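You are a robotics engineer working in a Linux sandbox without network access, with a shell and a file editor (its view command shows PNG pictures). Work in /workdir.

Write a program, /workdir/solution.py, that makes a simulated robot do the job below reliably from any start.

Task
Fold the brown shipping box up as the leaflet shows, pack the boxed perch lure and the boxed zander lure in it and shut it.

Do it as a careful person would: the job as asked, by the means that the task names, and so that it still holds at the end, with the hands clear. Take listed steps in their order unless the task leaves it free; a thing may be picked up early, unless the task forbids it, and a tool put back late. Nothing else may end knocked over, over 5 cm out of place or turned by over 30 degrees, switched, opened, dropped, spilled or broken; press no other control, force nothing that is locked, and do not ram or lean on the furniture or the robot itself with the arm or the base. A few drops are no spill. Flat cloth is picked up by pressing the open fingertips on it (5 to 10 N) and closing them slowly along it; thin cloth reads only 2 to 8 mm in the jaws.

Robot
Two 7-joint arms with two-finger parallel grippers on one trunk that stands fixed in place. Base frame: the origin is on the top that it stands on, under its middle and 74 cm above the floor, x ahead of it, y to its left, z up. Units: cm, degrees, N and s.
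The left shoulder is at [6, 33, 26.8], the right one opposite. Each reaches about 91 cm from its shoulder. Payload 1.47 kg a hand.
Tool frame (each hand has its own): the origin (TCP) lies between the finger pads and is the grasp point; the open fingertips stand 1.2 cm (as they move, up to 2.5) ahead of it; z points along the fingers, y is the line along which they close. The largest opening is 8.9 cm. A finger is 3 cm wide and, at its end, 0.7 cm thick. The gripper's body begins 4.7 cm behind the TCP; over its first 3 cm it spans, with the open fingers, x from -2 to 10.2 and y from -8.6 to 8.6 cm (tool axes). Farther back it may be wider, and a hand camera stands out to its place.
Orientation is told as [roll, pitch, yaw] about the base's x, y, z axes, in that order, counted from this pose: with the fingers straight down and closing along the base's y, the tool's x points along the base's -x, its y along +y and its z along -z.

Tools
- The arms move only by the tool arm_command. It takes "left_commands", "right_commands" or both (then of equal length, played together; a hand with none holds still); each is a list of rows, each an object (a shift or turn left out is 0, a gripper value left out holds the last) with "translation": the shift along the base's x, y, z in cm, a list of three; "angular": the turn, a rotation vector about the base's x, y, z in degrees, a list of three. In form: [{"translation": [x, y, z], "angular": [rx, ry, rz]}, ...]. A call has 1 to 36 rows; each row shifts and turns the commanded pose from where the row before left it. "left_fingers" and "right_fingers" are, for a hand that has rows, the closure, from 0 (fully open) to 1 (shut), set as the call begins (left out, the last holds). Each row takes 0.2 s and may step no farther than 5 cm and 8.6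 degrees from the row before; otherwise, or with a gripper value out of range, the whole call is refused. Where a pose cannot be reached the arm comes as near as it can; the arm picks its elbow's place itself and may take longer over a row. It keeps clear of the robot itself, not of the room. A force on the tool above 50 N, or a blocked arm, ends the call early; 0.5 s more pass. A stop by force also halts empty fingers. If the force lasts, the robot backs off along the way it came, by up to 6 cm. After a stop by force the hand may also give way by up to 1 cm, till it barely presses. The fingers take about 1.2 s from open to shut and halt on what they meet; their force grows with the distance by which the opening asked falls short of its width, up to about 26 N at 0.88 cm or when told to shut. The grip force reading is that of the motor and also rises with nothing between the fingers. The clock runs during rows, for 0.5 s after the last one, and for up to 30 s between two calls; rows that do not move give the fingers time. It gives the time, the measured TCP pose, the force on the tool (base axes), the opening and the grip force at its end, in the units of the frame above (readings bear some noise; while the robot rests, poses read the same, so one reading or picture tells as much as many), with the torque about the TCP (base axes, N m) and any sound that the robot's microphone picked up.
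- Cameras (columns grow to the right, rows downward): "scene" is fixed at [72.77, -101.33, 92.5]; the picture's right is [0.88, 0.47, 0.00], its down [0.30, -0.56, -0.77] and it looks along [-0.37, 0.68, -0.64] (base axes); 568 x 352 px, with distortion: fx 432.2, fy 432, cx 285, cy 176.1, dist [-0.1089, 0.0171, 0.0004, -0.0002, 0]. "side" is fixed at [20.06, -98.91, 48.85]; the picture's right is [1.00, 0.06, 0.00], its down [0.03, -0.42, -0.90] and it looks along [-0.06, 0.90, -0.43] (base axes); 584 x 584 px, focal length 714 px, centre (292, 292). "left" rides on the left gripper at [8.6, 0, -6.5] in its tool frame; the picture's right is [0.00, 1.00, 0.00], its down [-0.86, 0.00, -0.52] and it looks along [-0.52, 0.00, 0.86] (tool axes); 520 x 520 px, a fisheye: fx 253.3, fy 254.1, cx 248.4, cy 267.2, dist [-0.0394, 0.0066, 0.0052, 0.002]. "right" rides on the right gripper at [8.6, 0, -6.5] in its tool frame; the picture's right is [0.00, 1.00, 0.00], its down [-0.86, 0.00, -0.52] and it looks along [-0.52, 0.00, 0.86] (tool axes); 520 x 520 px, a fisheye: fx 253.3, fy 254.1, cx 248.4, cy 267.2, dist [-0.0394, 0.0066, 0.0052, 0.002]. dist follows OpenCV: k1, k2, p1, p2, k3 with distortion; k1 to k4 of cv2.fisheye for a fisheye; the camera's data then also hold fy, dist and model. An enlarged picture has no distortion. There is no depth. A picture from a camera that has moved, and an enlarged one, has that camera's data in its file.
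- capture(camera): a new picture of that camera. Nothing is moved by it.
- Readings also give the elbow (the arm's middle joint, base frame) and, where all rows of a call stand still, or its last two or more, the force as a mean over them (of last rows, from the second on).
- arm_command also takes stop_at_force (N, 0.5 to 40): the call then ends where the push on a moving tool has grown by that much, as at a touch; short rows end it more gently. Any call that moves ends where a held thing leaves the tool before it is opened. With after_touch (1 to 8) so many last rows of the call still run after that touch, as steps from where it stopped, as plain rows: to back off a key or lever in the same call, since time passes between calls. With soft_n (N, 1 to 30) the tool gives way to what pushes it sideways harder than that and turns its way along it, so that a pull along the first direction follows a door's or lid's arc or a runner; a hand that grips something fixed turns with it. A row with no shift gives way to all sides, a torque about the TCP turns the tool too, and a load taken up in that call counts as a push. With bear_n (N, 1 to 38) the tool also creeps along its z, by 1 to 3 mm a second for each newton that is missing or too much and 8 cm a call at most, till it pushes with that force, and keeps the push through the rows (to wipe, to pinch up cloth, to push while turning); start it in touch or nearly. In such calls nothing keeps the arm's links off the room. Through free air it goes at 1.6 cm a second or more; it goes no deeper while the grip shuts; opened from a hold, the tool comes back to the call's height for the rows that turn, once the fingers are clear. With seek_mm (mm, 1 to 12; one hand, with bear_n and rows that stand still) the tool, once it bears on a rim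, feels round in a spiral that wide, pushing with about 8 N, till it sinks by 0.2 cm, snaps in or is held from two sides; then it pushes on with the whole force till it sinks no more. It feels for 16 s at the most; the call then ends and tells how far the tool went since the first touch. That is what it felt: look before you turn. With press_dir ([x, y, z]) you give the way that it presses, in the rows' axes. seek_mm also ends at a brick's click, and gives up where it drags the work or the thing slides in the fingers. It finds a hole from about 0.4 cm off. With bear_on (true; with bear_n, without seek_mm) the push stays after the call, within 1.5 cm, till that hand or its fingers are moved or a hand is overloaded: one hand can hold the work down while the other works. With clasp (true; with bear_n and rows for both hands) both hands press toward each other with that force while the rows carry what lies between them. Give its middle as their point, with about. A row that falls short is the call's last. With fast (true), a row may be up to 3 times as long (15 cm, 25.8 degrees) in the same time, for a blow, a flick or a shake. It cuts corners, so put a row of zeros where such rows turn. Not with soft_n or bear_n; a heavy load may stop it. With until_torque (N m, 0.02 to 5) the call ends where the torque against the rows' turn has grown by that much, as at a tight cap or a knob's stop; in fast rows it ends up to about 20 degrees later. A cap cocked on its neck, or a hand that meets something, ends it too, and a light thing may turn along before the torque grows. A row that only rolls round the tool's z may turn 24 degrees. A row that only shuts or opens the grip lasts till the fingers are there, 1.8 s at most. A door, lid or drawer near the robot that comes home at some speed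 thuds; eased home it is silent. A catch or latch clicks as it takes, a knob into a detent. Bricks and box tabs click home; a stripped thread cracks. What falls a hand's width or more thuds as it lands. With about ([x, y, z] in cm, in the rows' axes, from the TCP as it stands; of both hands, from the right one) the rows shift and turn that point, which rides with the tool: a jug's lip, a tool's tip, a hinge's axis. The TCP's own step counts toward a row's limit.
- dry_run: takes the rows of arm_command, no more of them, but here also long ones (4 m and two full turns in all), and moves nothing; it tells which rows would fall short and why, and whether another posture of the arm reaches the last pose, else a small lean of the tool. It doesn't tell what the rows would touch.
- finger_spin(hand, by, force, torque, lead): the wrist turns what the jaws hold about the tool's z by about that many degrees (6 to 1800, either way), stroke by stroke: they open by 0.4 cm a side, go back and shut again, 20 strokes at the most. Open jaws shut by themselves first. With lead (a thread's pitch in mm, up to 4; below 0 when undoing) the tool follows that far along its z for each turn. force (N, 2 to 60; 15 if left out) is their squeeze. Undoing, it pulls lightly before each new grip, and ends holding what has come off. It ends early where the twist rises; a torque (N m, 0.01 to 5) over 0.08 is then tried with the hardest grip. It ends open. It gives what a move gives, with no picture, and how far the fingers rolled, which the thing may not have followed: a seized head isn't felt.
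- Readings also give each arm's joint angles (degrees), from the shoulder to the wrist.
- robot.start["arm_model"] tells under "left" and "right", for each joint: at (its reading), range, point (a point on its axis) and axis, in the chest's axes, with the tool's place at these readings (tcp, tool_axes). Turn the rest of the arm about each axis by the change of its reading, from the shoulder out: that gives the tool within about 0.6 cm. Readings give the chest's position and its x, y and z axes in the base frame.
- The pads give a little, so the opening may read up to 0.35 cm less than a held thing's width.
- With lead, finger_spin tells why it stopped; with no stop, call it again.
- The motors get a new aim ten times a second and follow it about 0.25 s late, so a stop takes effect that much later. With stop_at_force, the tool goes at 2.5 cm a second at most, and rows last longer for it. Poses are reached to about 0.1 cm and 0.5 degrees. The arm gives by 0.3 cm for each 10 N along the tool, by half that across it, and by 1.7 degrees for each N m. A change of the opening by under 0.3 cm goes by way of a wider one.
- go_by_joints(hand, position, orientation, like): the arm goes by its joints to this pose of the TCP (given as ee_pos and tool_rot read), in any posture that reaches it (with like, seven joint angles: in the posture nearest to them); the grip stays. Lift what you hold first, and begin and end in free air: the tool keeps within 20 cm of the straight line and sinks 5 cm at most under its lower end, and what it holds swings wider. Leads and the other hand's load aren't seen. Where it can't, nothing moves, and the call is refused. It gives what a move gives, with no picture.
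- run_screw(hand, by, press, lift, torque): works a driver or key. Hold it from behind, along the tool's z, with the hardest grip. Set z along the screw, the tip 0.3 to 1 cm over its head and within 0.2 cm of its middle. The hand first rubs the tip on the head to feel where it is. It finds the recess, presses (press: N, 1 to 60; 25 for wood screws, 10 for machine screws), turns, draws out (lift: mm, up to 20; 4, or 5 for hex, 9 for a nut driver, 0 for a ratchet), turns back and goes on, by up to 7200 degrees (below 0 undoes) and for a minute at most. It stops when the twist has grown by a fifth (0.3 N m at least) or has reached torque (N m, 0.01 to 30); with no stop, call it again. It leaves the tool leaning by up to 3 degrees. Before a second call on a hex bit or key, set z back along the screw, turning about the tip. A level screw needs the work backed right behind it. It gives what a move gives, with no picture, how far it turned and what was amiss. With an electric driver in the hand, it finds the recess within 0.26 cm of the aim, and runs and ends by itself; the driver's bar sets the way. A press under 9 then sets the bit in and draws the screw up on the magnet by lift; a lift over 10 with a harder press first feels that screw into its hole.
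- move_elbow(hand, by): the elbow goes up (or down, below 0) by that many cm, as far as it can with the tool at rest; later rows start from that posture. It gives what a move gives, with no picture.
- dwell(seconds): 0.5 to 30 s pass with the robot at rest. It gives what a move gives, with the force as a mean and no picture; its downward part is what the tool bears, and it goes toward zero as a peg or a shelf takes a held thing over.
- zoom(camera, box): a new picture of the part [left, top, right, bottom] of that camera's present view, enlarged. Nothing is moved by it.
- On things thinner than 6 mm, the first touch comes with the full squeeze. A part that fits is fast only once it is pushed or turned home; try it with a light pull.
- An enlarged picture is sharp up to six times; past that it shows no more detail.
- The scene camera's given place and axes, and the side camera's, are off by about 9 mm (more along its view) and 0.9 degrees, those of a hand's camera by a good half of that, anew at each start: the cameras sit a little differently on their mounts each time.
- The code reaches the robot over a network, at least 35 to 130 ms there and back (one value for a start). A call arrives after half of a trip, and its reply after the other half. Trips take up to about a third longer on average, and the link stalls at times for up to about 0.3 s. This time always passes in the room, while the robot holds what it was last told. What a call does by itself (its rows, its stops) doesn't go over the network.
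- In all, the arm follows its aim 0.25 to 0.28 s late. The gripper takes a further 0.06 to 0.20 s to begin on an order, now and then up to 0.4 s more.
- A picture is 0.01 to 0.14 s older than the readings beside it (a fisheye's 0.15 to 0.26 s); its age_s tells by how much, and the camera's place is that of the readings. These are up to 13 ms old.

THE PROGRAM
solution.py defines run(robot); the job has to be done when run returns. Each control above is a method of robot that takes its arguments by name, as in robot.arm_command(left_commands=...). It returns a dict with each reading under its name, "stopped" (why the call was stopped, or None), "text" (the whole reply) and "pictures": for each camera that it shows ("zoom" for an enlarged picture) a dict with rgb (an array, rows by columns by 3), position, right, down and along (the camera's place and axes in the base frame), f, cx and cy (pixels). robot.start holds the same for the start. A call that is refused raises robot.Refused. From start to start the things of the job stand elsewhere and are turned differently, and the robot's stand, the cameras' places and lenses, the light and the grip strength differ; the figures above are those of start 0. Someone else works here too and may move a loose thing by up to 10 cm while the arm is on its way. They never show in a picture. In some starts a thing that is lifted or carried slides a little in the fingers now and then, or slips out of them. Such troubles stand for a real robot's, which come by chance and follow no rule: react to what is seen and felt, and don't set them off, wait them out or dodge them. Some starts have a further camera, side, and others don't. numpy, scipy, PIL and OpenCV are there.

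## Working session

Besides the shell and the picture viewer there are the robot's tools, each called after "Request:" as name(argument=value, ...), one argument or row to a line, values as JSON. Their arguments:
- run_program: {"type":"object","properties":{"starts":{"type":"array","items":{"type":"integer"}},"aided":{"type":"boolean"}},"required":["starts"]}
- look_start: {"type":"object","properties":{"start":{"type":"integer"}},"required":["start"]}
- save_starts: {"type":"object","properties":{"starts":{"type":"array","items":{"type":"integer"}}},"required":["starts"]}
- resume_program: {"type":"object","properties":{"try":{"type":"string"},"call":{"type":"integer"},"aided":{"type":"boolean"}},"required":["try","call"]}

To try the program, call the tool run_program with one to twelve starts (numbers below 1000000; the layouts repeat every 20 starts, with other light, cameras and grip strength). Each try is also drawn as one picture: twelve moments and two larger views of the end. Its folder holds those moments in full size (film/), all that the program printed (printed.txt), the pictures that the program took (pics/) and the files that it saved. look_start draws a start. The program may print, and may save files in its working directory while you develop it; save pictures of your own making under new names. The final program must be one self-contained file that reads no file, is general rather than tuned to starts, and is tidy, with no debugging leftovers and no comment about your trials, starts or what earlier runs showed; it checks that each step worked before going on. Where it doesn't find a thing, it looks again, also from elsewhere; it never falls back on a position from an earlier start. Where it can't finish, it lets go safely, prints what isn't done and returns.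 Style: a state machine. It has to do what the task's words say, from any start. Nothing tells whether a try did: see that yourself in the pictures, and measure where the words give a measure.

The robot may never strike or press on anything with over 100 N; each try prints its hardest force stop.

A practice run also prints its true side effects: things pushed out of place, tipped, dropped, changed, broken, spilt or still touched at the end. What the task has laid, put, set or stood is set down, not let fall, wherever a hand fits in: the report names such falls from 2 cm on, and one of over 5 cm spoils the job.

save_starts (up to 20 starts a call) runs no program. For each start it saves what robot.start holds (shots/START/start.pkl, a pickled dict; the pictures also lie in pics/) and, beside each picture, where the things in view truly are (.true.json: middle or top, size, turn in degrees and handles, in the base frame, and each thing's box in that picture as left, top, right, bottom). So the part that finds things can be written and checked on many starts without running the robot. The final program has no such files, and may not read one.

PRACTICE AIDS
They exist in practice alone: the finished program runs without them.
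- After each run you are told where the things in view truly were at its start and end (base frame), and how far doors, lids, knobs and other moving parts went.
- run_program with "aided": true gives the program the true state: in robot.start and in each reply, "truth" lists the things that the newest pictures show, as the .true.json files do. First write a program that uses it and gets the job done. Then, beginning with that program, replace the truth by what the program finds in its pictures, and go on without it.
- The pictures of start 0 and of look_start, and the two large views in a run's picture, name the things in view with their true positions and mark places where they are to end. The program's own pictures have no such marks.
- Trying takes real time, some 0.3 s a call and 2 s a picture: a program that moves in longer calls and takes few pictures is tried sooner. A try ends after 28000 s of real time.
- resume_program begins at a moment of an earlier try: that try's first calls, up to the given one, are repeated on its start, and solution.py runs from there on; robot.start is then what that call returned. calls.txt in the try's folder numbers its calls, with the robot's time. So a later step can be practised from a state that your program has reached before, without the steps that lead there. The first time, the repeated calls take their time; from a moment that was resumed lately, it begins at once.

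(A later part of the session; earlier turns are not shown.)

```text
truly, at the start (base frame, cm): brown shipping box middle [9.3, -15.2, 0.2], turned -4.0 degrees; boxed perch lure middle [10.5, -51.1, 1.9], turned -87.0 degrees; brown shipping box inside top [9.3, -15.0, 0.3], turned -4.0 degrees; boxed zander lure middle [19.1, -50.7, 1.9], turned -87.0 degrees; shipping box leaflet middle [52.6, -19.9, 13.3], turned -91.0 degrees; order board middle [18.3, -50.7, 0.6], turned -87.0 degrees; brown shipping box right back ear middle [22.3, -6.8, 0.2], turned to 0.0 degrees (shut 90.0, open 0.0); boxed roach lure middle [27.7, -50.2, 1.9], turned -87.0 degrees; brown shipping box right lid wing middle [21.7, 3.3, 0.2], turned to 0.0 degrees (shut 90.0, open 0.0); brown shipping box right side middle [21.7, -16.0, 0.2], turned to -0.0 degrees (shut 90.0, open 0.0); brown shipping box inner wall middle [8.2, -31.6, 0.2], turned to 0.0 degrees (shut 90.0, open 0.0); brown shipping box right front ear middle [21.1, -25.3, 0.2], turned to -0.0 degrees (shut 90.0, open 0.0); brown shipping box wall top middle [8.4, -28.3, 0.2], turned to 0.0 degrees (shut 90.0, open 0.0)
truly, at the end (base frame, cm): brown shipping box middle [9.3, -15.2, 0.2], turned -4.0 degrees; boxed perch lure middle [10.5, -51.1, 1.9], turned -87.0 degrees; brown shipping box inside top [9.3, -15.0, 0.3], turned -4.0 degrees; boxed zander lure middle [19.1, -50.7, 1.9], turned -87.0 degrees; shipping box leaflet middle [52.6, -19.9, 13.3], turned -91.0 degrees; brown shipping box right side middle [21.7, -16.0, 0.2], turned to -0.0 degrees (shut 90.0, open 0.0); brown shipping box right back ear middle [22.3, -6.8, 0.2], turned to 0.0 degrees (shut 90.0, open 0.0); brown shipping box right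 front ear middle [21.1, -25.3, 0.2], turned to -0.0 degrees (shut 90.0, open 0.0); brown shipping box right lid wing middle [21.7, 3.3, 0.2], turned to 0.0 degrees (shut 90.0, open 0.0); brown shipping box lid flap middle [11.1, 12.4, 0.2], turned to -0.0 degrees (shut 90.0, open 0.0); brown shipping box back wall middle [10.0, -5.5, 0.2], turned to -0.0 degrees (shut 90.0, open 0.0); brown shipping box lid middle [10.6, 3.7, 0.2], turned to -0.0 degrees (shut 90.0, open 0.0); brown shipping box front wall middle [8.7, -24.9, 0.2], turned to -0.0 degrees (shut 90.0, open 0.0); brown shipping box wall top middle [8.4, -28.3, 0.2], turned to 0.0 degrees (shut 90.0, open 0.0); brown shipping box inner wall middle [8.2, -31.6, 0.2], turned to 0.0 degrees (shut 90.0, open 0.0)
truly, parts that move: brown shipping box right back ear turns from 90 (shut) to 0 (open) degrees: 0 at the start, 0 to 0 on the way, 0 at the end; brown shipping box right lid wing turns from 90 (shut) to 0 (open) degrees: 0 at the start, 0 to 0 on the way, 0 at the end; brown shipping box right side turns from 90 (shut) to 0 (open) degrees: -0 at the start, -0 to -0 on the way, -0 at the end; brown shipping box inner wall turns from 90 (shut) to 0 (open) degrees: 0 at the start, 0 to 0 on the way, 0 at the end; brown shipping box right front ear turns from 90 (shut) to 0 (open) degrees: -0 at the start, -0 to -0 on the way, -0 at the end; brown shipping box wall top turns from 90 (shut) to 0 (open) degrees: 0 at the start, 0 to 0 on the way, 0 at the end; brown shipping box lid flap turns from 90 (shut) to 0 (open) degrees: -0 at the start, -0 to -0 on the way, -0 at the end; brown shipping box lid turns from 90 (shut) to 0 (open) degrees: -0 at the start, -0 to -0 on the way, -0 at the end
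left 1 [-18.51500299 -42.87991268  31.89504197 132.52760906  21.12515463
  86.01103846   4.45971813] 6.223667625438168
right 1 [-18.51500299 -42.87991268  31.89504197 132.52760906  21.12515463
  86.01103846   4.45971813] 6.223667625438168
left 1 [ -26.03848151  -24.75538669   36.30884101  121.73519853   28.95575827
  103.13104423 -148.84507188] 6.800000000000001
right 1 [ -26.03848151  -24.75538669   36.30884101  121.73519853   28.95575827
  103.13104423 -148.84507188] 6.800000000000001
14.1 []

start 6: the program ran to its end; ended at 16 s after 8 calls; force stops 0; side effects: none; picture: runs/043_start6/film.png
truly, at the start (base frame, cm): brown shipping box middle [21.8, -6.3, 0.2], turned 74.0 degrees; boxed perch lure middle [36.9, 29.0, 1.9], turned 91.0 degrees; brown shipping box inside top [21.7, -6.2, 0.3], turned 74.0 degrees; boxed zander lure middle [28.3, 28.9, 1.9], turned 91.0 degrees; brown shipping box inner wall middle [37.6, -10.9, 0.2], turned to -0.0 degrees (shut 90.0, open 0.0); brown shipping box right front ear middle [34.2, 3.1, 0.2], turned to -0.0 degrees (shut 90.0, open 0.0); brown shipping box wall top middle [34.4, -10.0, 0.2], turned to -0.0 degrees (shut 90.0, open 0.0); order board middle [29.1, 28.9, 0.6], turned 91.0 degrees; brown shipping box front wall middle [31.2, -9.0, 0.2], turned to -0.0 degrees (shut 90.0, open 0.0); brown shipping box right side middle [25.4, 5.7, 0.2], turned to -0.0 degrees (shut 90.0, open 0.0); boxed roach lure middle [19.7, 28.7, 1.9], turned 91.0 degrees; brown shipping box left front ear middle [27.2, -20.8, 0.2], turned to -0.0 degrees (shut 90.0, open 0.0)
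truly, at the end (base frame, cm): brown shipping box middle [21.8, -6.3, 0.2], turned 74.0 degrees; boxed perch lure middle [36.9, 29.0, 1.9], turned 91.0 degrees; brown shipping box inside top [21.7, -6.2, 0.3], turned 74.0 degrees; boxed zander lure middle [28.3, 28.9, 1.9], turned 91.0 degrees; brown shipping box front wall middle [31.2, -9.0, 0.2], turned to -0.0 degrees (shut 90.0, open 0.0); brown shipping box wall top middle [34.4, -10.0, 0.2], turned to -0.0 degrees (shut 90.0, open 0.0); brown shipping box left front ear middle [27.2, -20.8, 0.2], turned to -0.0 degrees (shut 90.0, open 0.0); brown shipping box inner wall middle [37.6, -10.9, 0.2], turned to -0.0 degrees (shut 90.0, open 0.0); brown shipping box right side middle [25.4, 5.7, 0.2], turned to -0.0 degrees (shut 90.0, open 0.0); brown shipping box right front ear middle [34.2, 3.1, 0.2], turned to -0.0 degrees (shut 90.0, open 0.0); order board middle [29.1, 28.9, 0.6], turned 91.0 degrees; brown shipping box left side middle [18.3, -18.2, 0.2], turned to -0.0 degrees (shut 90.0, open 0.0); boxed roach lure middle [19.7, 28.7, 1.9], turned 91.0 degrees; brown shipping box right back ear middle [16.5, 8.3, 0.2], turned to 0.0 degrees (shut 90.0, open 0.0); brown shipping box left back ear middle [9.4, -15.6, 0.2], turned to 0.0 degrees (shut 90.0, open 0.0); brown shipping box back wall middle [12.5, -3.5, 0.2], turned to -0.0 degrees (shut 90.0, open 0.0)
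truly, parts that move: brown shipping box inner wall turns from 90 (shut) to 0 (open) degrees: -0 at the start, -0 to -0 on the way, -0 at the end; brown shipping box right front ear turns from 90 (shut) to 0 (open) degrees: -0 at the start, -0 to -0 on the way, -0 at the end; brown shipping box wall top turns from 90 (shut) to 0 (open) degrees: -0 at the start, -0 to -0 on the way, -0 at the end; brown shipping box front wall turns from 90 (shut) to 0 (open) degrees: -0 at the start, -0 to -0 on the way, -0 at the end; brown shipping box right side turns from 90 (shut) to 0 (open) degrees: -0 at the start, -0 to -0 on the way, -0 at the end; brown shipping box left front ear turns from 90 (shut) to 0 (open) degrees: -0 at the start, -0 to -0 on the way, -0 at the end; brown shipping box right back ear turns from 90 (shut) to 0 (open) degrees: 0 at the start, 0 to 0 on the way, 0 at the end; brown shipping box right lid wing turns from 90 (shut) to 0 (open) degrees: 0 at the start, 0 to 0 on the way, 0 at the end
left 1 [ -0.68649437 -37.37274712  20.39039024 133.23417899  12.31536636
  82.54004882  14.14683092] 4.041922904045687
right 1 [-18.51500299 -42.87991268  31.89504197 132.52760906  21.12515463
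  86.01103846   4.45971813] 6.223667625438168
left 1 [ -26.03848151  -24.75538669   36.30884101  121.73519853   28.95575827
  103.13104423 -148.84507188] 6.800000000000001
right 1 [ -26.03848151  -24.75538669   36.30884101  121.73519853   28.95575827
  103.13104423 -148.84507188] 6.800000000000001
15.6 []

start 7: the program ran to its end; ended at 15 s after 8 calls; force stops 0; side effects: none; picture: runs/043_start7/film.png
truly, at the start (base frame, cm): brown shipping box middle [20.7, -6.1, 0.2], turned 74.0 degrees; boxed perch lure middle [19.2, 26.2, 1.9], turned -93.0 degrees; brown shipping box inside top [20.5, -6.1, 0.3], turned 74.0 degrees; boxed zander lure middle [27.8, 25.8, 1.9], turned -93.0 degrees; boxed roach lure middle [36.4, 25.4, 1.9], turned -93.0 degrees; brown shipping box inner wall middle [36.4, -10.8, 0.2], turned to -0.0 degrees (shut 90.0, open 0.0); brown shipping box wall top middle [33.2, -9.8, 0.2], turned to -0.0 degrees (shut 90.0, open 0.0); brown shipping box front wall middle [30.0, -8.9, 0.2], turned to -0.0 degrees (shut 90.0, open 0.0); brown shipping box right front ear middle [33.1, 3.2, 0.2], turned to -0.0 degrees (shut 90.0, open 0.0); order board middle [27.0, 25.8, 0.6], turned -93.0 degrees; brown shipping box right side middle [24.2, 5.8, 0.2], turned to -0.0 degrees (shut 90.0, open 0.0); brown shipping box left front ear middle [26.0, -20.7, 0.2], turned to -0.0 degrees (shut 90.0, open 0.0); brown shipping box left side middle [17.1, -18.1, 0.2], turned to -0.0 degrees (shut 90.0, open 0.0); brown shipping box right back ear middle [15.3, 8.5, 0.2], turned to 0.0 degrees (shut 90.0, open 0.0); brown shipping box back wall middle [11.3, -3.3, 0.2], turned to -0.0 degrees (shut 90.0, open 0.0)
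truly, at the end (base frame, cm): brown shipping box middle [20.7, -6.1, 0.2], turned 74.0 degrees; boxed perch lure middle [19.2, 26.2, 1.9], turned -93.0 degrees; brown shipping box inside top [20.5, -6.1, 0.3], turned 74.0 degrees; boxed zander lure middle [27.8, 25.8, 1.9], turned -93.0 degrees; boxed roach lure middle [36.4, 25.4, 1.9], turned -93.0 degrees; brown shipping box wall top middle [33.2, -9.8, 0.2], turned to -0.0 degrees (shut 90.0, open 0.0); brown shipping box front wall middle [30.0, -8.9, 0.2], turned to -0.0 degrees (shut 90.0, open 0.0); brown shipping box inner wall middle [36.4, -10.8, 0.2], turned to -0.0 degrees (shut 90.0, open 0.0); brown shipping box left front ear middle [26.0, -20.7, 0.2], turned to -0.0 degrees (shut 90.0, open 0.0); order board middle [27.0, 25.8, 0.6], turned -93.0 degrees; brown shipping box right side middle [24.2, 5.8, 0.2], turned to -0.0 degrees (shut 90.0, open 0.0); brown shipping box right front ear middle [33.1, 3.2, 0.2], turned to -0.0 degrees (shut 90.0, open 0.0); brown shipping box left side middle [17.1, -18.1, 0.2], turned to -0.0 degrees (shut 90.0, open 0.0); brown shipping box right back ear middle [15.3, 8.5, 0.2], turned to 0.0 degrees (shut 90.0, open 0.0); brown shipping box left back ear middle [8.2, -15.4, 0.2], turned to 0.0 degrees (shut 90.0, open 0.0); brown shipping box back wall middle [11.3, -3.3, 0.2], turned to -0.0 degrees (shut 90.0, open 0.0)
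truly, parts that move: brown shipping box inner wall turns from 90 (shut) to 0 (open) degrees: -0 at the start, -0 to -0 on the way, -0 at the end; brown shipping box wall top turns from 90 (shut) to 0 (open) degrees: -0 at the start, -0 to -0 on the way, -0 at the end; brown shipping box front wall turns from 90 (shut) to 0 (open) degrees: -0 at the start, -0 to -0 on the way, -0 at the end; brown shipping box right front ear turns from 90 (shut) to 0 (open) degrees: -0 at the start, -0 to -0 on the way, -0 at the end; brown shipping box right side turns from 90 (shut) to 0 (open) degrees: -0 at the start, -0 to -0 on the way, -0 at the end; brown shipping box left front ear turns from 90 (shut) to 0 (open) degrees: -0 at the start, -0 to -0 on the way, -0 at the end; brown shipping box left side turns from 90 (shut) to 0 (open) degrees: -0 at the start, -0 to -0 on the way, -0 at the end; brown shipping box right back ear turns from 90 (shut) to 0 (open) degrees: 0 at the start, 0 to 0 on the way, 0 at the end
left 1 [ -0.68649437 -37.37274712  20.39039024 133.23417899  12.31536636
  82.54004882  14.14683092] 6.283981093280661
right 1 [-18.51500299 -42.87991268  31.89504197 132.52760906  21.12515463
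  86.01103846   4.45971813] 6.223667625438168
left 1 [ -26.03848151  -24.75538669   36.30884101  121.73519853   28.95575827
  103.13104423 -148.84507188] 6.800000000000001
right 1 [ -26.03848151  -24.75538669   36.30884101  121.73519853   28.95575827
  103.13104423 -148.84507188] 6.800000000000001
15.2 []

start 8: the program ran to its end; ended at 16 s after 8 calls; force stops 0; side effects: none; picture: runs/043_start8/film.png
truly, at the start (base frame, cm): brown shipping box middle [17.3, -6.4, 0.2], turned 176.0 degrees; boxed perch lure middle [24.4, 31.3, 1.9], turned 8.0 degrees; brown shipping box inside top [17.3, -6.6, 0.3], turned 176.0 degrees; boxed zander lure middle [23.2, 39.8, 1.9], turned 8.0 degrees; order board middle [23.3, 39.0, 0.6], turned 8.0 degrees; boxed roach lure middle [21.9, 48.3, 1.9], turned 8.0 degrees; brown shipping box left front ear middle [30.4, 1.9, 0.2], turned to -0.0 degrees (shut 90.0, open 0.0); brown shipping box left side middle [29.8, -7.3, 0.2], turned to -0.0 degrees (shut 90.0, open 0.0); brown shipping box left back ear middle [29.1, -16.6, 0.2], turned to 0.0 degrees (shut 90.0, open 0.0); brown shipping box wall top middle [18.3, 6.7, 0.2], turned to 0.0 degrees (shut 90.0, open 0.0); brown shipping box front wall middle [18.0, 3.3, 0.2], turned to -0.0 degrees (shut 90.0, open 0.0); brown shipping box inner wall middle [18.5, 10.0, 0.2], turned to 0.0 degrees (shut 90.0, open 0.0)
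truly, at the end (base frame, cm): brown shipping box middle [17.3, -6.4, 0.2], turned 176.0 degrees; boxed perch lure middle [24.4, 31.3, 1.9], turned 8.0 degrees; brown shipping box inside top [17.3, -6.6, 0.3], turned 176.0 degrees; boxed zander lure middle [23.2, 39.8, 1.9], turned 8.0 degrees; brown shipping box left back ear middle [29.1, -16.6, 0.2], turned to 0.0 degrees (shut 90.0, open 0.0); brown shipping box left side middle [29.8, -7.3, 0.2], turned to -0.0 degrees (shut 90.0, open 0.0); brown shipping box left lid wing middle [27.1, -26.4, 0.2], turned to 0.0 degrees (shut 90.0, open 0.0); brown shipping box left front ear middle [30.4, 1.9, 0.2], turned to -0.0 degrees (shut 90.0, open 0.0); brown shipping box inner wall middle [18.5, 10.0, 0.2], turned to 0.0 degrees (shut 90.0, open 0.0); brown shipping box back wall middle [16.6, -16.1, 0.2], turned to -0.0 degrees (shut 90.0, open 0.0); brown shipping box wall top middle [18.3, 6.7, 0.2], turned to 0.0 degrees (shut 90.0, open 0.0); brown shipping box front wall middle [18.0, 3.3, 0.2], turned to -0.0 degrees (shut 90.0, open 0.0); brown shipping box lid middle [15.9, -25.3, 0.2], turned to -0.0 degrees (shut 90.0, open 0.0); brown shipping box lid flap middle [15.3, -34.0, 0.2], turned to -0.0 degrees (shut 90.0, open 0.0); order board middle [23.3, 39.0, 0.6], turned 8.0 degrees; brown shipping box right back ear middle [4.2, -14.7, 0.2], turned to 0.0 degrees (shut 90.0, open 0.0)
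truly, parts that move: brown shipping box left front ear turns from 90 (shut) to 0 (open) degrees: -0 at the start, -0 to -0 on the way, -0 at the end; brown shipping box left side turns from 90 (shut) to 0 (open) degrees: -0 at the start, -0 to -0 on the way, -0 at the end; brown shipping box left back ear turns from 90 (shut) to 0 (open) degrees: 0 at the start, 0 to 0 on the way, 0 at the end; brown shipping box wall top turns from 90 (shut) to 0 (open) degrees: 0 at the start, 0 to 0 on the way, 0 at the end; brown shipping box front wall turns from 90 (shut) to 0 (open) degrees: -0 at the start, -0 to -0 on the way, -0 at the end; brown shipping box inner wall turns from 90 (shut) to 0 (open) degrees: 0 at the start, 0 to 0 on the way, 0 at the end; brown shipping box right front ear turns from 90 (shut) to 0 (open) degrees: -0 at the start, -0 to -0 on the way, -0 at the end; brown shipping box left lid wing turns from 90 (shut) to 0 (open) degrees: 0 at the start, 0 to 0 on the way, 0 at the end
left 1 [ -0.68649437 -37.37274712  20.39039024 133.23417899  12.31536636
  82.54004882  14.14683092] 3.29123650137421
right 1 [ -0.68649437 -37.37274712  20.39039024 133.23417899  12.31536636
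  82.54004882  14.14683092] 3.151734737786785
left 1 [ -26.03848151  -24.75538669   36.30884101  121.73519853   28.95575827
  103.13104423 -148.84507188] 6.800000000000001
right 1 [ -26.03848151  -24.75538669   36.30884101  121.73519853   28.95575827
  103.13104423 -148.84507188] 6.800000000000001
15.9 []

start 9: the program ran to its end; ended at 17 s after 9 calls; force stops 0; side effects: none; picture: runs/043_start9/film.png
truly, at the start (base frame, cm): brown shipping box middle [31.9, -8.4, 0.2], turned 126.0 degrees; boxed perch lure middle [30.4, 17.0, 1.9], turned 18.0 degrees; brown shipping box inside top [31.8, -8.5, 0.3], turned 126.0 degrees; boxed zander lure middle [27.8, 25.2, 1.9], turned 18.0 degrees; order board middle [28.0, 24.5, 0.6], turned 18.0 degrees; brown shipping box left side middle [39.3, -18.5, 0.2], turned to -0.0 degrees (shut 90.0, open 0.0); brown shipping box left front ear middle [46.8, -13.0, 0.2], turned to -0.0 degrees (shut 90.0, open 0.0); brown shipping box right front ear middle [32.1, 7.1, 0.2], turned to -0.0 degrees (shut 90.0, open 0.0); brown shipping box inner wall middle [45.2, 1.3, 0.2], turned to -0.0 degrees (shut 90.0, open 0.0); brown shipping box left back ear middle [31.8, -23.9, 0.2], turned to 0.0 degrees (shut 90.0, open 0.0); boxed roach lure middle [25.1, 33.4, 1.9], turned 18.0 degrees; brown shipping box wall top middle [42.5, -0.6, 0.2], turned to -0.0 degrees (shut 90.0, open 0.0); brown shipping box front wall middle [39.8, -2.7, 0.2], turned to -0.0 degrees (shut 90.0, open 0.0); brown shipping box back wall middle [24.1, -14.2, 0.2], turned to -0.0 degrees (shut 90.0, open 0.0); brown shipping box right side middle [24.6, 1.7, 0.2], turned to -0.0 degrees (shut 90.0, open 0.0); brown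 shipping box left lid wing middle [23.0, -28.8, 0.2], turned to 0.0 degrees (shut 90.0, open 0.0)
truly, at the end (base frame, cm): brown shipping box middle [31.9, -8.4, 0.2], turned 126.0 degrees; boxed perch lure middle [30.4, 17.0, 1.9], turned 18.0 degrees; brown shipping box inside top [31.8, -8.5, 0.3], turned 126.0 degrees; boxed zander lure middle [27.8, 25.2, 1.9], turned 18.0 degrees; brown shipping box back wall middle [24.1, -14.2, 0.2], turned to -0.0 degrees (shut 90.0, open 0.0); order board middle [28.0, 24.5, 0.6], turned 18.0 degrees; brown shipping box right front ear middle [32.1, 7.1, 0.2], turned to -0.0 degrees (shut 90.0, open 0.0); brown shipping box left back ear middle [31.8, -23.9, 0.2], turned to 0.0 degrees (shut 90.0, open 0.0); brown shipping box left side middle [39.3, -18.5, 0.2], turned to -0.0 degrees (shut 90.0, open 0.0); brown shipping box lid middle [16.7, -19.6, 0.2], turned to -0.0 degrees (shut 90.0, open 0.0); brown shipping box right side middle [24.6, 1.7, 0.2], turned to -0.0 degrees (shut 90.0, open 0.0); brown shipping box left lid wing middle [23.0, -28.8, 0.2], turned to 0.0 degrees (shut 90.0, open 0.0); brown shipping box front wall middle [39.8, -2.7, 0.2], turned to -0.0 degrees (shut 90.0, open 0.0); boxed roach lure middle [25.1, 33.4, 1.9], turned 18.0 degrees; brown shipping box left front ear middle [46.8, -13.0, 0.2], turned to -0.0 degrees (shut 90.0, open 0.0); brown shipping box right back ear middle [17.1, -3.8, 0.2], turned to 0.0 degrees (shut 90.0, open 0.0)
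truly, parts that move: brown shipping box left side turns from 90 (shut) to 0 (open) degrees: -0 at the start, -0 to -0 on the way, -0 at the end; brown shipping box left front ear turns from 90 (shut) to 0 (open) degrees: -0 at the start, -0 to -0 on the way, -0 at the end; brown shipping box right front ear turns from 90 (shut) to 0 (open) degrees: -0 at the start, -0 to -0 on the way, -0 at the end; brown shipping box inner wall turns from 90 (shut) to 0 (open) degrees: -0 at the start, -0 to -0 on the way, -0 at the end; brown shipping box left back ear turns from 90 (shut) to 0 (open) degrees: 0 at the start, 0 to 0 on the way, 0 at the end; brown shipping box wall top turns from 90 (shut) to 0 (open) degrees: -0 at the start, -0 to -0 on the way, -0 at the end; brown shipping box front wall turns from 90 (shut) to 0 (open) degrees: -0 at the start, -0 to -0 on the way, -0 at the end; brown shipping box back wall turns from 90 (shut) to 0 (open) degrees: -0 at the start, -0 to -0 on the way, -0 at the end
left 1 [-18.51500299 -42.87991268  31.89504197 132.52760906  21.12515463
  86.01103846   4.45971813] 6.223667625438168
right 2 [ -0.68649437 -37.37274712  20.39039024 133.23417899  12.31536636
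  82.54004882  14.14683092] 6.800000000000001
left 1 [ -26.03848151  -24.75538669   36.30884101  121.73519853   28.95575827
  103.13104423 -148.84507188] 6.800000000000001
right 1 [ -26.03848151  -24.75538669   36.30884101  121.73519853   28.95575827
  103.13104423 -148.84507188] 6.800000000000001
17.1 []
```

Request:
run_program(
  starts=[10,11,12,13,14,15,16,17,18,19],
)

```text
start 10: the program ran to its end; ended at 14 s after 8 calls; force stops 0; side effects: none; picture: runs/044_start10/film.png
truly, at the start (base frame, cm): brown shipping box middle [8.3, 15.3, 0.2], turned 92.0 degrees; boxed perch lure middle [17.6, 53.5, 1.9], turned 84.0 degrees; brown shipping box inside top [8.1, 15.3, 0.3], turned 92.0 degrees; boxed zander lure middle [9.0, 54.3, 1.9], turned 84.0 degrees; boxed roach lure middle [0.5, 55.2, 1.9], turned 84.0 degrees; order board middle [9.8, 54.3, 0.6], turned 84.0 degrees; brown shipping box inner wall middle [24.7, 15.8, 0.2], turned to -0.0 degrees (shut 90.0, open 0.0); brown shipping box left front ear middle [17.9, 3.1, 0.2], turned to -0.0 degrees (shut 90.0, open 0.0); brown shipping box wall top middle [21.4, 15.7, 0.2], turned to -0.0 degrees (shut 90.0, open 0.0); brown shipping box front wall middle [18.0, 15.6, 0.2], turned to -0.0 degrees (shut 90.0, open 0.0); brown shipping box left side middle [8.7, 2.8, 0.2], turned to -0.0 degrees (shut 90.0, open 0.0); brown shipping box right front ear middle [17.1, 28.0, 0.2], turned to -0.0 degrees (shut 90.0, open 0.0)
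truly, at the end (base frame, cm): brown shipping box middle [8.3, 15.3, 0.2], turned 92.0 degrees; boxed perch lure middle [17.6, 53.5, 1.9], turned 84.0 degrees; brown shipping box inside top [8.1, 15.3, 0.3], turned 92.0 degrees; boxed zander lure middle [9.0, 54.3, 1.9], turned 84.0 degrees; brown shipping box inner wall middle [24.7, 15.8, 0.2], turned to -0.0 degrees (shut 90.0, open 0.0); brown shipping box wall top middle [21.4, 15.7, 0.2], turned to -0.0 degrees (shut 90.0, open 0.0); brown shipping box front wall middle [18.0, 15.6, 0.2], turned to -0.0 degrees (shut 90.0, open 0.0); brown shipping box left front ear middle [17.9, 3.1, 0.2], turned to -0.0 degrees (shut 90.0, open 0.0); brown shipping box right front ear middle [17.1, 28.0, 0.2], turned to -0.0 degrees (shut 90.0, open 0.0); brown shipping box left side middle [8.7, 2.8, 0.2], turned to -0.0 degrees (shut 90.0, open 0.0); brown shipping box right side middle [7.9, 27.7, 0.2], turned to -0.0 degrees (shut 90.0, open 0.0); brown shipping box back wall middle [-1.5, 15.0, 0.2], turned to -0.0 degrees (shut 90.0, open 0.0)
truly, parts that move: brown shipping box inner wall turns from 90 (shut) to 0 (open) degrees: -0 at the start, -0 to -0 on the way, -0 at the end; brown shipping box left front ear turns from 90 (shut) to 0 (open) degrees: -0 at the start, -0 to -0 on the way, -0 at the end; brown shipping box wall top turns from 90 (shut) to 0 (open) degrees: -0 at the start, -0 to -0 on the way, -0 at the end; brown shipping box front wall turns from 90 (shut) to 0 (open) degrees: -0 at the start, -0 to -0 on the way, -0 at the end; brown shipping box left side turns from 90 (shut) to 0 (open) degrees: -0 at the start, -0 to -0 on the way, -0 at the end; brown shipping box right front ear turns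 from 90 (shut) to 0 (open) degrees: -0 at the start, -0 to -0 on the way, -0 at the end; brown shipping box right side turns from 90 (shut) to 0 (open) degrees: -0 at the start, -0 to -0 on the way, -0 at the end; brown shipping box back wall turns from 90 (shut) to 0 (open) degrees: -0 at the start, -0 to -0 on the way, -0 at the end
left 1 [ -0.68649437 -37.37274712  20.39039024 133.23417899  12.31536636
  82.54004882  14.14683092] 4.436056396481576
right 1 [ -0.68649437 -37.37274712  20.39039024 133.23417899  12.31536636
  82.54004882  14.14683092] 3.151734737786785
left 1 [ -26.03848151  -24.75538669   36.30884101  121.73519853   28.95575827
  103.13104423 -148.84507188] 6.800000000000001
right 1 [ -26.03848151  -24.75538669   36.30884101  121.73519853   28.95575827
  103.13104423 -148.84507188] 6.800000000000001
14.2 []

start 11: the program ran to its end; ended at 16 s after 8 calls; force stops 0; side effects: none; picture: runs/044_start11/film.png
truly, at the start (base frame, cm): brown shipping box middle [27.8, 0.0, 0.2], turned 109.0 degrees; boxed perch lure middle [22.9, 25.6, 1.9], turned -13.0 degrees; brown shipping box inside top [27.7, -0.1, 0.3], turned 109.0 degrees; boxed zander lure middle [24.9, 33.9, 1.9], turned -13.0 degrees; boxed roach lure middle [26.9, 42.3, 1.9], turned -13.0 degrees; brown shipping box inner wall middle [43.4, 5.4, 0.2], turned to -0.0 degrees (shut 90.0, open 0.0); brown shipping box wall top middle [40.2, 4.3, 0.2], turned to -0.0 degrees (shut 90.0, open 0.0); brown shipping box front wall middle [37.0, 3.2, 0.2], turned to -0.0 degrees (shut 90.0, open 0.0); brown shipping box left front ear middle [40.7, -8.7, 0.2], turned to -0.0 degrees (shut 90.0, open 0.0); order board middle [24.7, 33.2, 0.6], turned -13.0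 degrees; brown shipping box left side middle [31.9, -11.8, 0.2], turned to -0.0 degrees (shut 90.0, open 0.0); brown shipping box right front ear middle [32.5, 14.8, 0.2], turned to -0.0 degrees (shut 90.0, open 0.0); brown shipping box right side middle [23.7, 11.8, 0.2], turned to -0.0 degrees (shut 90.0, open 0.0); brown shipping box left back ear middle [23.2, -14.8, 0.2], turned to 0.0 degrees (shut 90.0, open 0.0); brown shipping box back wall middle [18.6, -3.2, 0.2], turned to -0.0 degrees (shut 90.0, open 0.0); brown shipping box right back ear middle [15.0, 8.7, 0.2], turned to 0.0 degrees (shut 90.0, open 0.0)
truly, at the end (base frame, cm): brown shipping box middle [27.8, 0.0, 0.2], turned 109.0 degrees; boxed perch lure middle [22.9, 25.6, 1.9], turned -13.0 degrees; brown shipping box inside top [27.7, -0.1, 0.3], turned 109.0 degrees; boxed zander lure middle [24.9, 33.9, 1.9], turned -13.0 degrees; brown shipping box right front ear middle [32.5, 14.8, 0.2], turned to -0.0 degrees (shut 90.0, open 0.0); brown shipping box left side middle [31.9, -11.8, 0.2], turned to -0.0 degrees (shut 90.0, open 0.0); brown shipping box left back ear middle [23.2, -14.8, 0.2], turned to 0.0 degrees (shut 90.0, open 0.0); brown shipping box right side middle [23.7, 11.8, 0.2], turned to -0.0 degrees (shut 90.0, open 0.0); brown shipping box left front ear middle [40.7, -8.7, 0.2], turned to -0.0 degrees (shut 90.0, open 0.0); brown shipping box front wall middle [37.0, 3.2, 0.2], turned to -0.0 degrees (shut 90.0, open 0.0); brown shipping box wall top middle [40.2, 4.3, 0.2], turned to -0.0 degrees (shut 90.0, open 0.0); brown shipping box inner wall middle [43.4, 5.4, 0.2], turned to -0.0 degrees (shut 90.0, open 0.0); brown shipping box back wall middle [18.6, -3.2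, 0.2], turned to -0.0 degrees (shut 90.0, open 0.0); brown shipping box right back ear middle [15.0, 8.7, 0.2], turned to 0.0 degrees (shut 90.0, open 0.0); brown shipping box left lid wing middle [13.3, -16.9, 0.2], turned to 0.0 degrees (shut 90.0, open 0.0); order board middle [24.7, 33.2, 0.6], turned -13.0 degrees
truly, parts that move: brown shipping box inner wall turns from 90 (shut) to 0 (open) degrees: -0 at the start, -0 to -0 on the way, -0 at the end; brown shipping box wall top turns from 90 (shut) to 0 (open) degrees: -0 at the start, -0 to -0 on the way, -0 at the end; brown shipping box front wall turns from 90 (shut) to 0 (open) degrees: -0 at the start, -0 to -0 on the way, -0 at the end; brown shipping box left front ear turns from 90 (shut) to 0 (open) degrees: -0 at the start, -0 to -0 on the way, -0 at the end; brown shipping box left side turns from 90 (shut) to 0 (open) degrees: -0 at the start, -0 to -0 on the way, -0 at the end; brown shipping box right front ear turns from 90 (shut) to 0 (open) degrees: -0 at the start, -0 to -0 on the way, -0 at the end; brown shipping box right side turns from 90 (shut) to 0 (open) degrees: -0 at the start, -0 to -0 on the way, -0 at the end; brown shipping box left back ear turns from 90 (shut) to 0 (open) degrees: 0 at the start, 0 to 0 on the way, 0 at the end
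left 1 [ -0.68649437 -37.37274712  20.39039024 133.23417899  12.31536636
  82.54004882  14.14683092] 3.7949626258854066
right 1 [-18.51500299 -42.87991268  31.89504197 132.52760906  21.12515463
  86.01103846   4.45971813] 6.223667625438168
left 1 [ -26.03848151  -24.75538669   36.30884101  121.73519853   28.95575827
  103.13104423 -148.84507188] 6.800000000000001
right 1 [ -26.03848151  -24.75538669   36.30884101  121.73519853   28.95575827
  103.13104423 -148.84507188] 6.800000000000001
15.5 []

start 12: the program ran to its end; ended at 15 s after 8 calls; force stops 0; side effects: none; picture: runs/044_start12/film.png
truly, at the start (base frame, cm): brown shipping box middle [24.4, -8.3, 0.2], turned 58.0 degrees; boxed perch lure middle [36.8, 33.8, 1.9], turned 154.0 degrees; brown shipping box inside top [24.2, -8.2, 0.3], turned 58.0 degrees; boxed zander lure middle [33.0, 26.1, 1.9], turned 154.0 degrees; order board middle [33.4, 26.8, 0.6], turned 154.0 degrees; boxed roach lure middle [29.2, 18.3, 1.9], turned 154.0 degrees; brown shipping box right front ear middle [38.8, -2.5, 0.2], turned to -0.0 degrees (shut 90.0, open 0.0); brown shipping box right side middle [30.9, 2.3, 0.2], turned to -0.0 degrees (shut 90.0, open 0.0); brown shipping box right back ear middle [23.0, 7.2, 0.2], turned to 0.0 degrees (shut 90.0, open 0.0); brown shipping box inner wall middle [38.4, -16.9, 0.2], turned to -0.0 degrees (shut 90.0, open 0.0); brown shipping box wall top middle [35.5, -15.1, 0.2], turned to -0.0 degrees (shut 90.0, open 0.0); brown shipping box front wall middle [32.7, -13.4, 0.2], turned to -0.0 degrees (shut 90.0, open 0.0); brown shipping box right lid wing middle [13.8, 11.3, 0.2], turned to 0.0 degrees (shut 90.0, open 0.0)
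truly, at the end (base frame, cm): brown shipping box middle [24.4, -8.3, 0.2], turned 58.0 degrees; boxed perch lure middle [36.8, 33.8, 1.9], turned 154.0 degrees; brown shipping box inside top [24.2, -8.2, 0.3], turned 58.0 degrees; boxed zander lure middle [33.0, 26.1, 1.9], turned 154.0 degrees; boxed roach lure middle [29.2, 18.3, 1.9], turned 154.0 degrees; brown shipping box front wall middle [32.7, -13.4, 0.2], turned to -0.0 degrees (shut 90.0, open 0.0); brown shipping box wall top middle [35.5, -15.1, 0.2], turned to -0.0 degrees (shut 90.0, open 0.0); brown shipping box inner wall middle [38.4, -16.9, 0.2], turned to -0.0 degrees (shut 90.0, open 0.0); brown shipping box left front ear middle [25.8, -23.7, 0.2], turned to -0.0 degrees (shut 90.0, open 0.0); order board middle [33.4, 26.8, 0.6], turned 154.0 degrees; brown shipping box right back ear middle [23.0, 7.2, 0.2], turned to 0.0 degrees (shut 90.0, open 0.0); brown shipping box right side middle [30.9, 2.3, 0.2], turned to -0.0 degrees (shut 90.0, open 0.0); brown shipping box left side middle [17.8, -18.9, 0.2], turned to -0.0 degrees (shut 90.0, open 0.0); brown shipping box right front ear middle [38.8, -2.5, 0.2], turned to -0.0 degrees (shut 90.0, open 0.0); brown shipping box right lid wing middle [13.8, 11.3, 0.2], turned to 0.0 degrees (shut 90.0, open 0.0); brown shipping box back wall middle [16.1, -3.2, 0.2], turned to -0.0 degrees (shut 90.0, open 0.0)
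truly, parts that move: brown shipping box right front ear turns from 90 (shut) to 0 (open) degrees: -0 at the start, -0 to -0 on the way, -0 at the end; brown shipping box right side turns from 90 (shut) to 0 (open) degrees: -0 at the start, -0 to -0 on the way, -0 at the end; brown shipping box right back ear turns from 90 (shut) to 0 (open) degrees: 0 at the start, 0 to 0 on the way, 0 at the end; brown shipping box inner wall turns from 90 (shut) to 0 (open) degrees: -0 at the start, -0 to -0 on the way, -0 at the end; brown shipping box wall top turns from 90 (shut) to 0 (open) degrees: -0 at the start, -0 to -0 on the way, -0 at the end; brown shipping box front wall turns from 90 (shut) to 0 (open) degrees: -0 at the start, -0 to -0 on the way, -0 at the end; brown shipping box right lid wing turns from 90 (shut) to 0 (open) degrees: 0 at the start, 0 to 0 on the way, 0 at the end; brown shipping box back wall turns from 90 (shut) to 0 (open) degrees: -0 at the start, -0 to -0 on the way, -0 at the end
left 1 [-33.2410681  -50.32562482  39.44009274 131.52151766  29.27982268
  91.25110271  -4.83318694] 6.262686600841906
right 1 [-33.2410681  -50.32562482  39.44009274 131.52151766  29.27982268
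  91.25110271  -4.83318694] 6.262686600841906
left 1 [ -26.03848151  -24.75538669   36.30884101  121.73519853   28.95575827
  103.13104423 -148.84507188] 6.800000000000001
right 1 [ -26.03848151  -24.75538669   36.30884101  121.73519853   28.95575827
  103.13104423 -148.84507188] 6.800000000000001
15.0 []

start 13: the program ran to its end; ended at 15 s after 8 calls; force stops 0; side effects: none; picture: runs/044_start13/film.png
truly, at the start (base frame, cm): brown shipping box middle [12.1, -18.0, 0.2], turned 14.0 degrees; boxed perch lure middle [16.0, -50.7, 1.9], turned 101.0 degrees; brown shipping box inside top [12.1, -17.9, 0.3], turned 14.0 degrees; boxed zander lure middle [7.5, -52.4, 1.9], turned 101.0 degrees; boxed roach lure middle [-0.9, -54.0, 1.9], turned 101.0 degrees; order board middle [8.3, -52.2, 0.6], turned 101.0 degrees; shipping box leaflet middle [51.2, -25.3, 13.3], turned -91.0 degrees; brown shipping box right back ear middle [22.0, -6.1, 0.2], turned to 0.0 degrees (shut 90.0, open 0.0); brown shipping box right side middle [24.3, -15.1, 0.2], turned to -0.0 degrees (shut 90.0, open 0.0); brown shipping box right lid wing middle [18.4, 3.3, 0.2], turned to 0.0 degrees (shut 90.0, open 0.0); brown shipping box right front ear middle [26.4, -24.1, 0.2], turned to -0.0 degrees (shut 90.0, open 0.0); brown shipping box inner wall middle [16.0, -34.0, 0.2], turned to 0.0 degrees (shut 90.0, open 0.0); brown shipping box back wall middle [9.8, -8.6, 0.2], turned to -0.0 degrees (shut 90.0, open 0.0); brown shipping box lid middle [7.7, 0.4, 0.2], turned to -0.0 degrees (shut 90.0, open 0.0); brown shipping box left front ear middle [2.2, -30.0, 0.2], turned to -0.0 degrees (shut 90.0, open 0.0); brown shipping box wall top middle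 [15.3, -30.8, 0.2], turned to 0.0 degrees (shut 90.0, open 0.0)
truly, at the end (base frame, cm): brown shipping box middle [12.1, -18.0, 0.2], turned 14.0 degrees; boxed perch lure middle [16.0, -50.7, 1.9], turned 101.0 degrees; brown shipping box inside top [12.1, -17.9, 0.3], turned 14.0 degrees; boxed zander lure middle [7.5, -52.4, 1.9], turned 101.0 degrees; shipping box leaflet middle [51.2, -25.3, 13.3], turned -91.0 degrees; brown shipping box right side middle [24.3, -15.1, 0.2], turned to -0.0 degrees (shut 90.0, open 0.0); brown shipping box right front ear middle [26.4, -24.1, 0.2], turned to -0.0 degrees (shut 90.0, open 0.0); brown shipping box right back ear middle [22.0, -6.1, 0.2], turned to 0.0 degrees (shut 90.0, open 0.0); brown shipping box right lid wing middle [18.4, 3.3, 0.2], turned to 0.0 degrees (shut 90.0, open 0.0); brown shipping box front wall middle [14.5, -27.5, 0.2], turned to -0.0 degrees (shut 90.0, open 0.0); brown shipping box wall top middle [15.3, -30.8, 0.2], turned to 0.0 degrees (shut 90.0, open 0.0); brown shipping box back wall middle [9.8, -8.6, 0.2], turned to -0.0 degrees (shut 90.0, open 0.0); brown shipping box inner wall middle [16.0, -34.0, 0.2], turned to 0.0 degrees (shut 90.0, open 0.0); brown shipping box lid flap middle [5.6, 8.9, 0.2], turned to -0.0 degrees (shut 90.0, open 0.0); brown shipping box lid middle [7.7, 0.4, 0.2], turned to -0.0 degrees (shut 90.0, open 0.0); brown shipping box left side middle [0.0, -21.0, 0.2], turned to -0.0 degrees (shut 90.0, open 0.0)
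truly, parts that move: brown shipping box right back ear turns from 90 (shut) to 0 (open) degrees: 0 at the start, 0 to 0 on the way, 0 at the end; brown shipping box right side turns from 90 (shut) to 0 (open) degrees: -0 at the start, -0 to -0 on the way, -0 at the end; brown shipping box right lid wing turns from 90 (shut) to 0 (open) degrees: 0 at the start, 0 to 0 on the way, 0 at the end; brown shipping box right front ear turns from 90 (shut) to 0 (open) degrees: -0 at the start, -0 to -0 on the way, -0 at the end; brown shipping box inner wall turns from 90 (shut) to 0 (open) degrees: 0 at the start, 0 to 0 on the way, 0 at the end; brown shipping box back wall turns from 90 (shut) to 0 (open) degrees: -0 at the start, -0 to -0 on the way, -0 at the end; brown shipping box lid turns from 90 (shut) to 0 (open) degrees: -0 at the start, -0 to -0 on the way, -0 at the end; brown shipping box left front ear turns from 90 (shut) to 0 (open) degrees: -0 at the start, -0 to -0 on the way, -0 at the end
left 1 [ -0.68649437 -37.37274712  20.39039024 133.23417899  12.31536636
  82.54004882  14.14683092] 3.151734737786785
right 1 [ -0.68649437 -37.37274712  20.39039024 133.23417899  12.31536636
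  82.54004882  14.14683092] 6.800000000000001
left 1 [ -26.03848151  -24.75538669   36.30884101  121.73519853   28.95575827
  103.13104423 -148.84507188] 6.800000000000001
right 1 [ -26.03848151  -24.75538669   36.30884101  121.73519853   28.95575827
  103.13104423 -148.84507188] 6.800000000000001
14.7 []

start 14: the program ran to its end; ended at 14 s after 8 calls; force stops 0; side effects: none; picture: runs/044_start14/film.png
truly, at the start (base frame, cm): brown shipping box middle [18.2, 15.4, 0.2], turned 146.0 degrees; boxed perch lure middle [-0.3, 49.3, 1.9], turned -89.0 degrees; brown shipping box inside top [18.1, 15.2, 0.3], turned 146.0 degrees; boxed zander lure middle [8.3, 49.5, 1.9], turned -89.0 degrees; brown shipping box left front ear middle [33.7, 16.1, 0.2], turned to -0.0 degrees (shut 90.0, open 0.0); brown shipping box left side middle [28.5, 8.4, 0.2], turned to -0.0 degrees (shut 90.0, open 0.0); order board middle [7.5, 49.5, 0.6], turned -89.0 degrees; boxed roach lure middle [16.9, 49.7, 1.9], turned -89.0 degrees; brown shipping box left back ear middle [23.3, 0.7, 0.2], turned to 0.0 degrees (shut 90.0, open 0.0); brown shipping box left lid wing middle [16.7, -6.8, 0.2], turned to 0.0 degrees (shut 90.0, open 0.0); brown shipping box front wall middle [23.6, 23.5, 0.2], turned to -0.0 degrees (shut 90.0, open 0.0); brown shipping box wall top middle [25.5, 26.3, 0.2], turned to 0.0 degrees (shut 90.0, open 0.0); brown shipping box inner wall middle [27.3, 29.0, 0.2], turned to 0.0 degrees (shut 90.0, open 0.0); brown shipping box back wall middle [12.7, 7.3, 0.2], turned to -0.0 degrees (shut 90.0, open 0.0)
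truly, at the end (base frame, cm): brown shipping box middle [18.2, 15.4, 0.2], turned 146.0 degrees; boxed perch lure middle [-0.3, 49.3, 1.9], turned -89.0 degrees; brown shipping box inside top [18.1, 15.2, 0.3], turned 146.0 degrees; boxed zander lure middle [8.3, 49.5, 1.9], turned -89.0 degrees; brown shipping box left front ear middle [33.7, 16.1, 0.2], turned to -0.0 degrees (shut 90.0, open 0.0); brown shipping box left side middle [28.5, 8.4, 0.2], turned to -0.0 degrees (shut 90.0, open 0.0); brown shipping box front wall middle [23.6, 23.5, 0.2], turned to -0.0 degrees (shut 90.0, open 0.0); brown shipping box wall top middle [25.5, 26.3, 0.2], turned to 0.0 degrees (shut 90.0, open 0.0); brown shipping box inner wall middle [27.3, 29.0, 0.2], turned to 0.0 degrees (shut 90.0, open 0.0); brown shipping box left back ear middle [23.3, 0.7, 0.2], turned to 0.0 degrees (shut 90.0, open 0.0); brown shipping box left lid wing middle [16.7, -6.8, 0.2], turned to 0.0 degrees (shut 90.0, open 0.0); brown shipping box back wall middle [12.7, 7.3, 0.2], turned to -0.0 degrees (shut 90.0, open 0.0); brown shipping box right front ear middle [13.0, 30.0, 0.2], turned to -0.0 degrees (shut 90.0, open 0.0); brown shipping box right side middle [7.8, 22.3, 0.2], turned to -0.0 degrees (shut 90.0, open 0.0); brown shipping box lid middle [7.6, -0.3, 0.2], turned to -0.0 degrees (shut 90.0, open 0.0); brown shipping box right back ear middle [2.7, 14.6, 0.2], turned to 0.0 degrees (shut 90.0, open 0.0)
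truly, parts that move: brown shipping box left front ear turns from 90 (shut) to 0 (open) degrees: -0 at the start, -0 to -0 on the way, -0 at the end; brown shipping box left side turns from 90 (shut) to 0 (open) degrees: -0 at the start, -0 to -0 on the way, -0 at the end; brown shipping box left back ear turns from 90 (shut) to 0 (open) degrees: 0 at the start, 0 to 0 on the way, 0 at the end; brown shipping box left lid wing turns from 90 (shut) to 0 (open) degrees: 0 at the start, 0 to 0 on the way, 0 at the end; brown shipping box front wall turns from 90 (shut) to 0 (open) degrees: -0 at the start, -0 to -0 on the way, -0 at the end; brown shipping box wall top turns from 90 (shut) to 0 (open) degrees: 0 at the start, 0 to 0 on the way, 0 at the end; brown shipping box inner wall turns from 90 (shut) to 0 (open) degrees: 0 at the start, 0 to 0 on the way, 0 at the end; brown shipping box back wall turns from 90 (shut) to 0 (open) degrees: -0 at the start, -0 to -0 on the way, -0 at the end
left 1 [ -0.68649437 -37.37274712  20.39039024 133.23417899  12.31536636
  82.54004882  14.14683092] 6.800000000000001
right 1 [-18.51500299 -42.87991268  31.89504197 132.52760906  21.12515463
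  86.01103846   4.45971813] 6.223667625438168
left 1 [ -26.03848151  -24.75538669   36.30884101  121.73519853   28.95575827
  103.13104423 -148.84507188] 6.800000000000001
right 1 [ -26.03848151  -24.75538669   36.30884101  121.73519853   28.95575827
  103.13104423 -148.84507188] 6.800000000000001
14.2 []

start 15: the program ran to its end; ended at 16 s after 8 calls; force stops 0; side effects: none; picture: runs/044_start15/film.png
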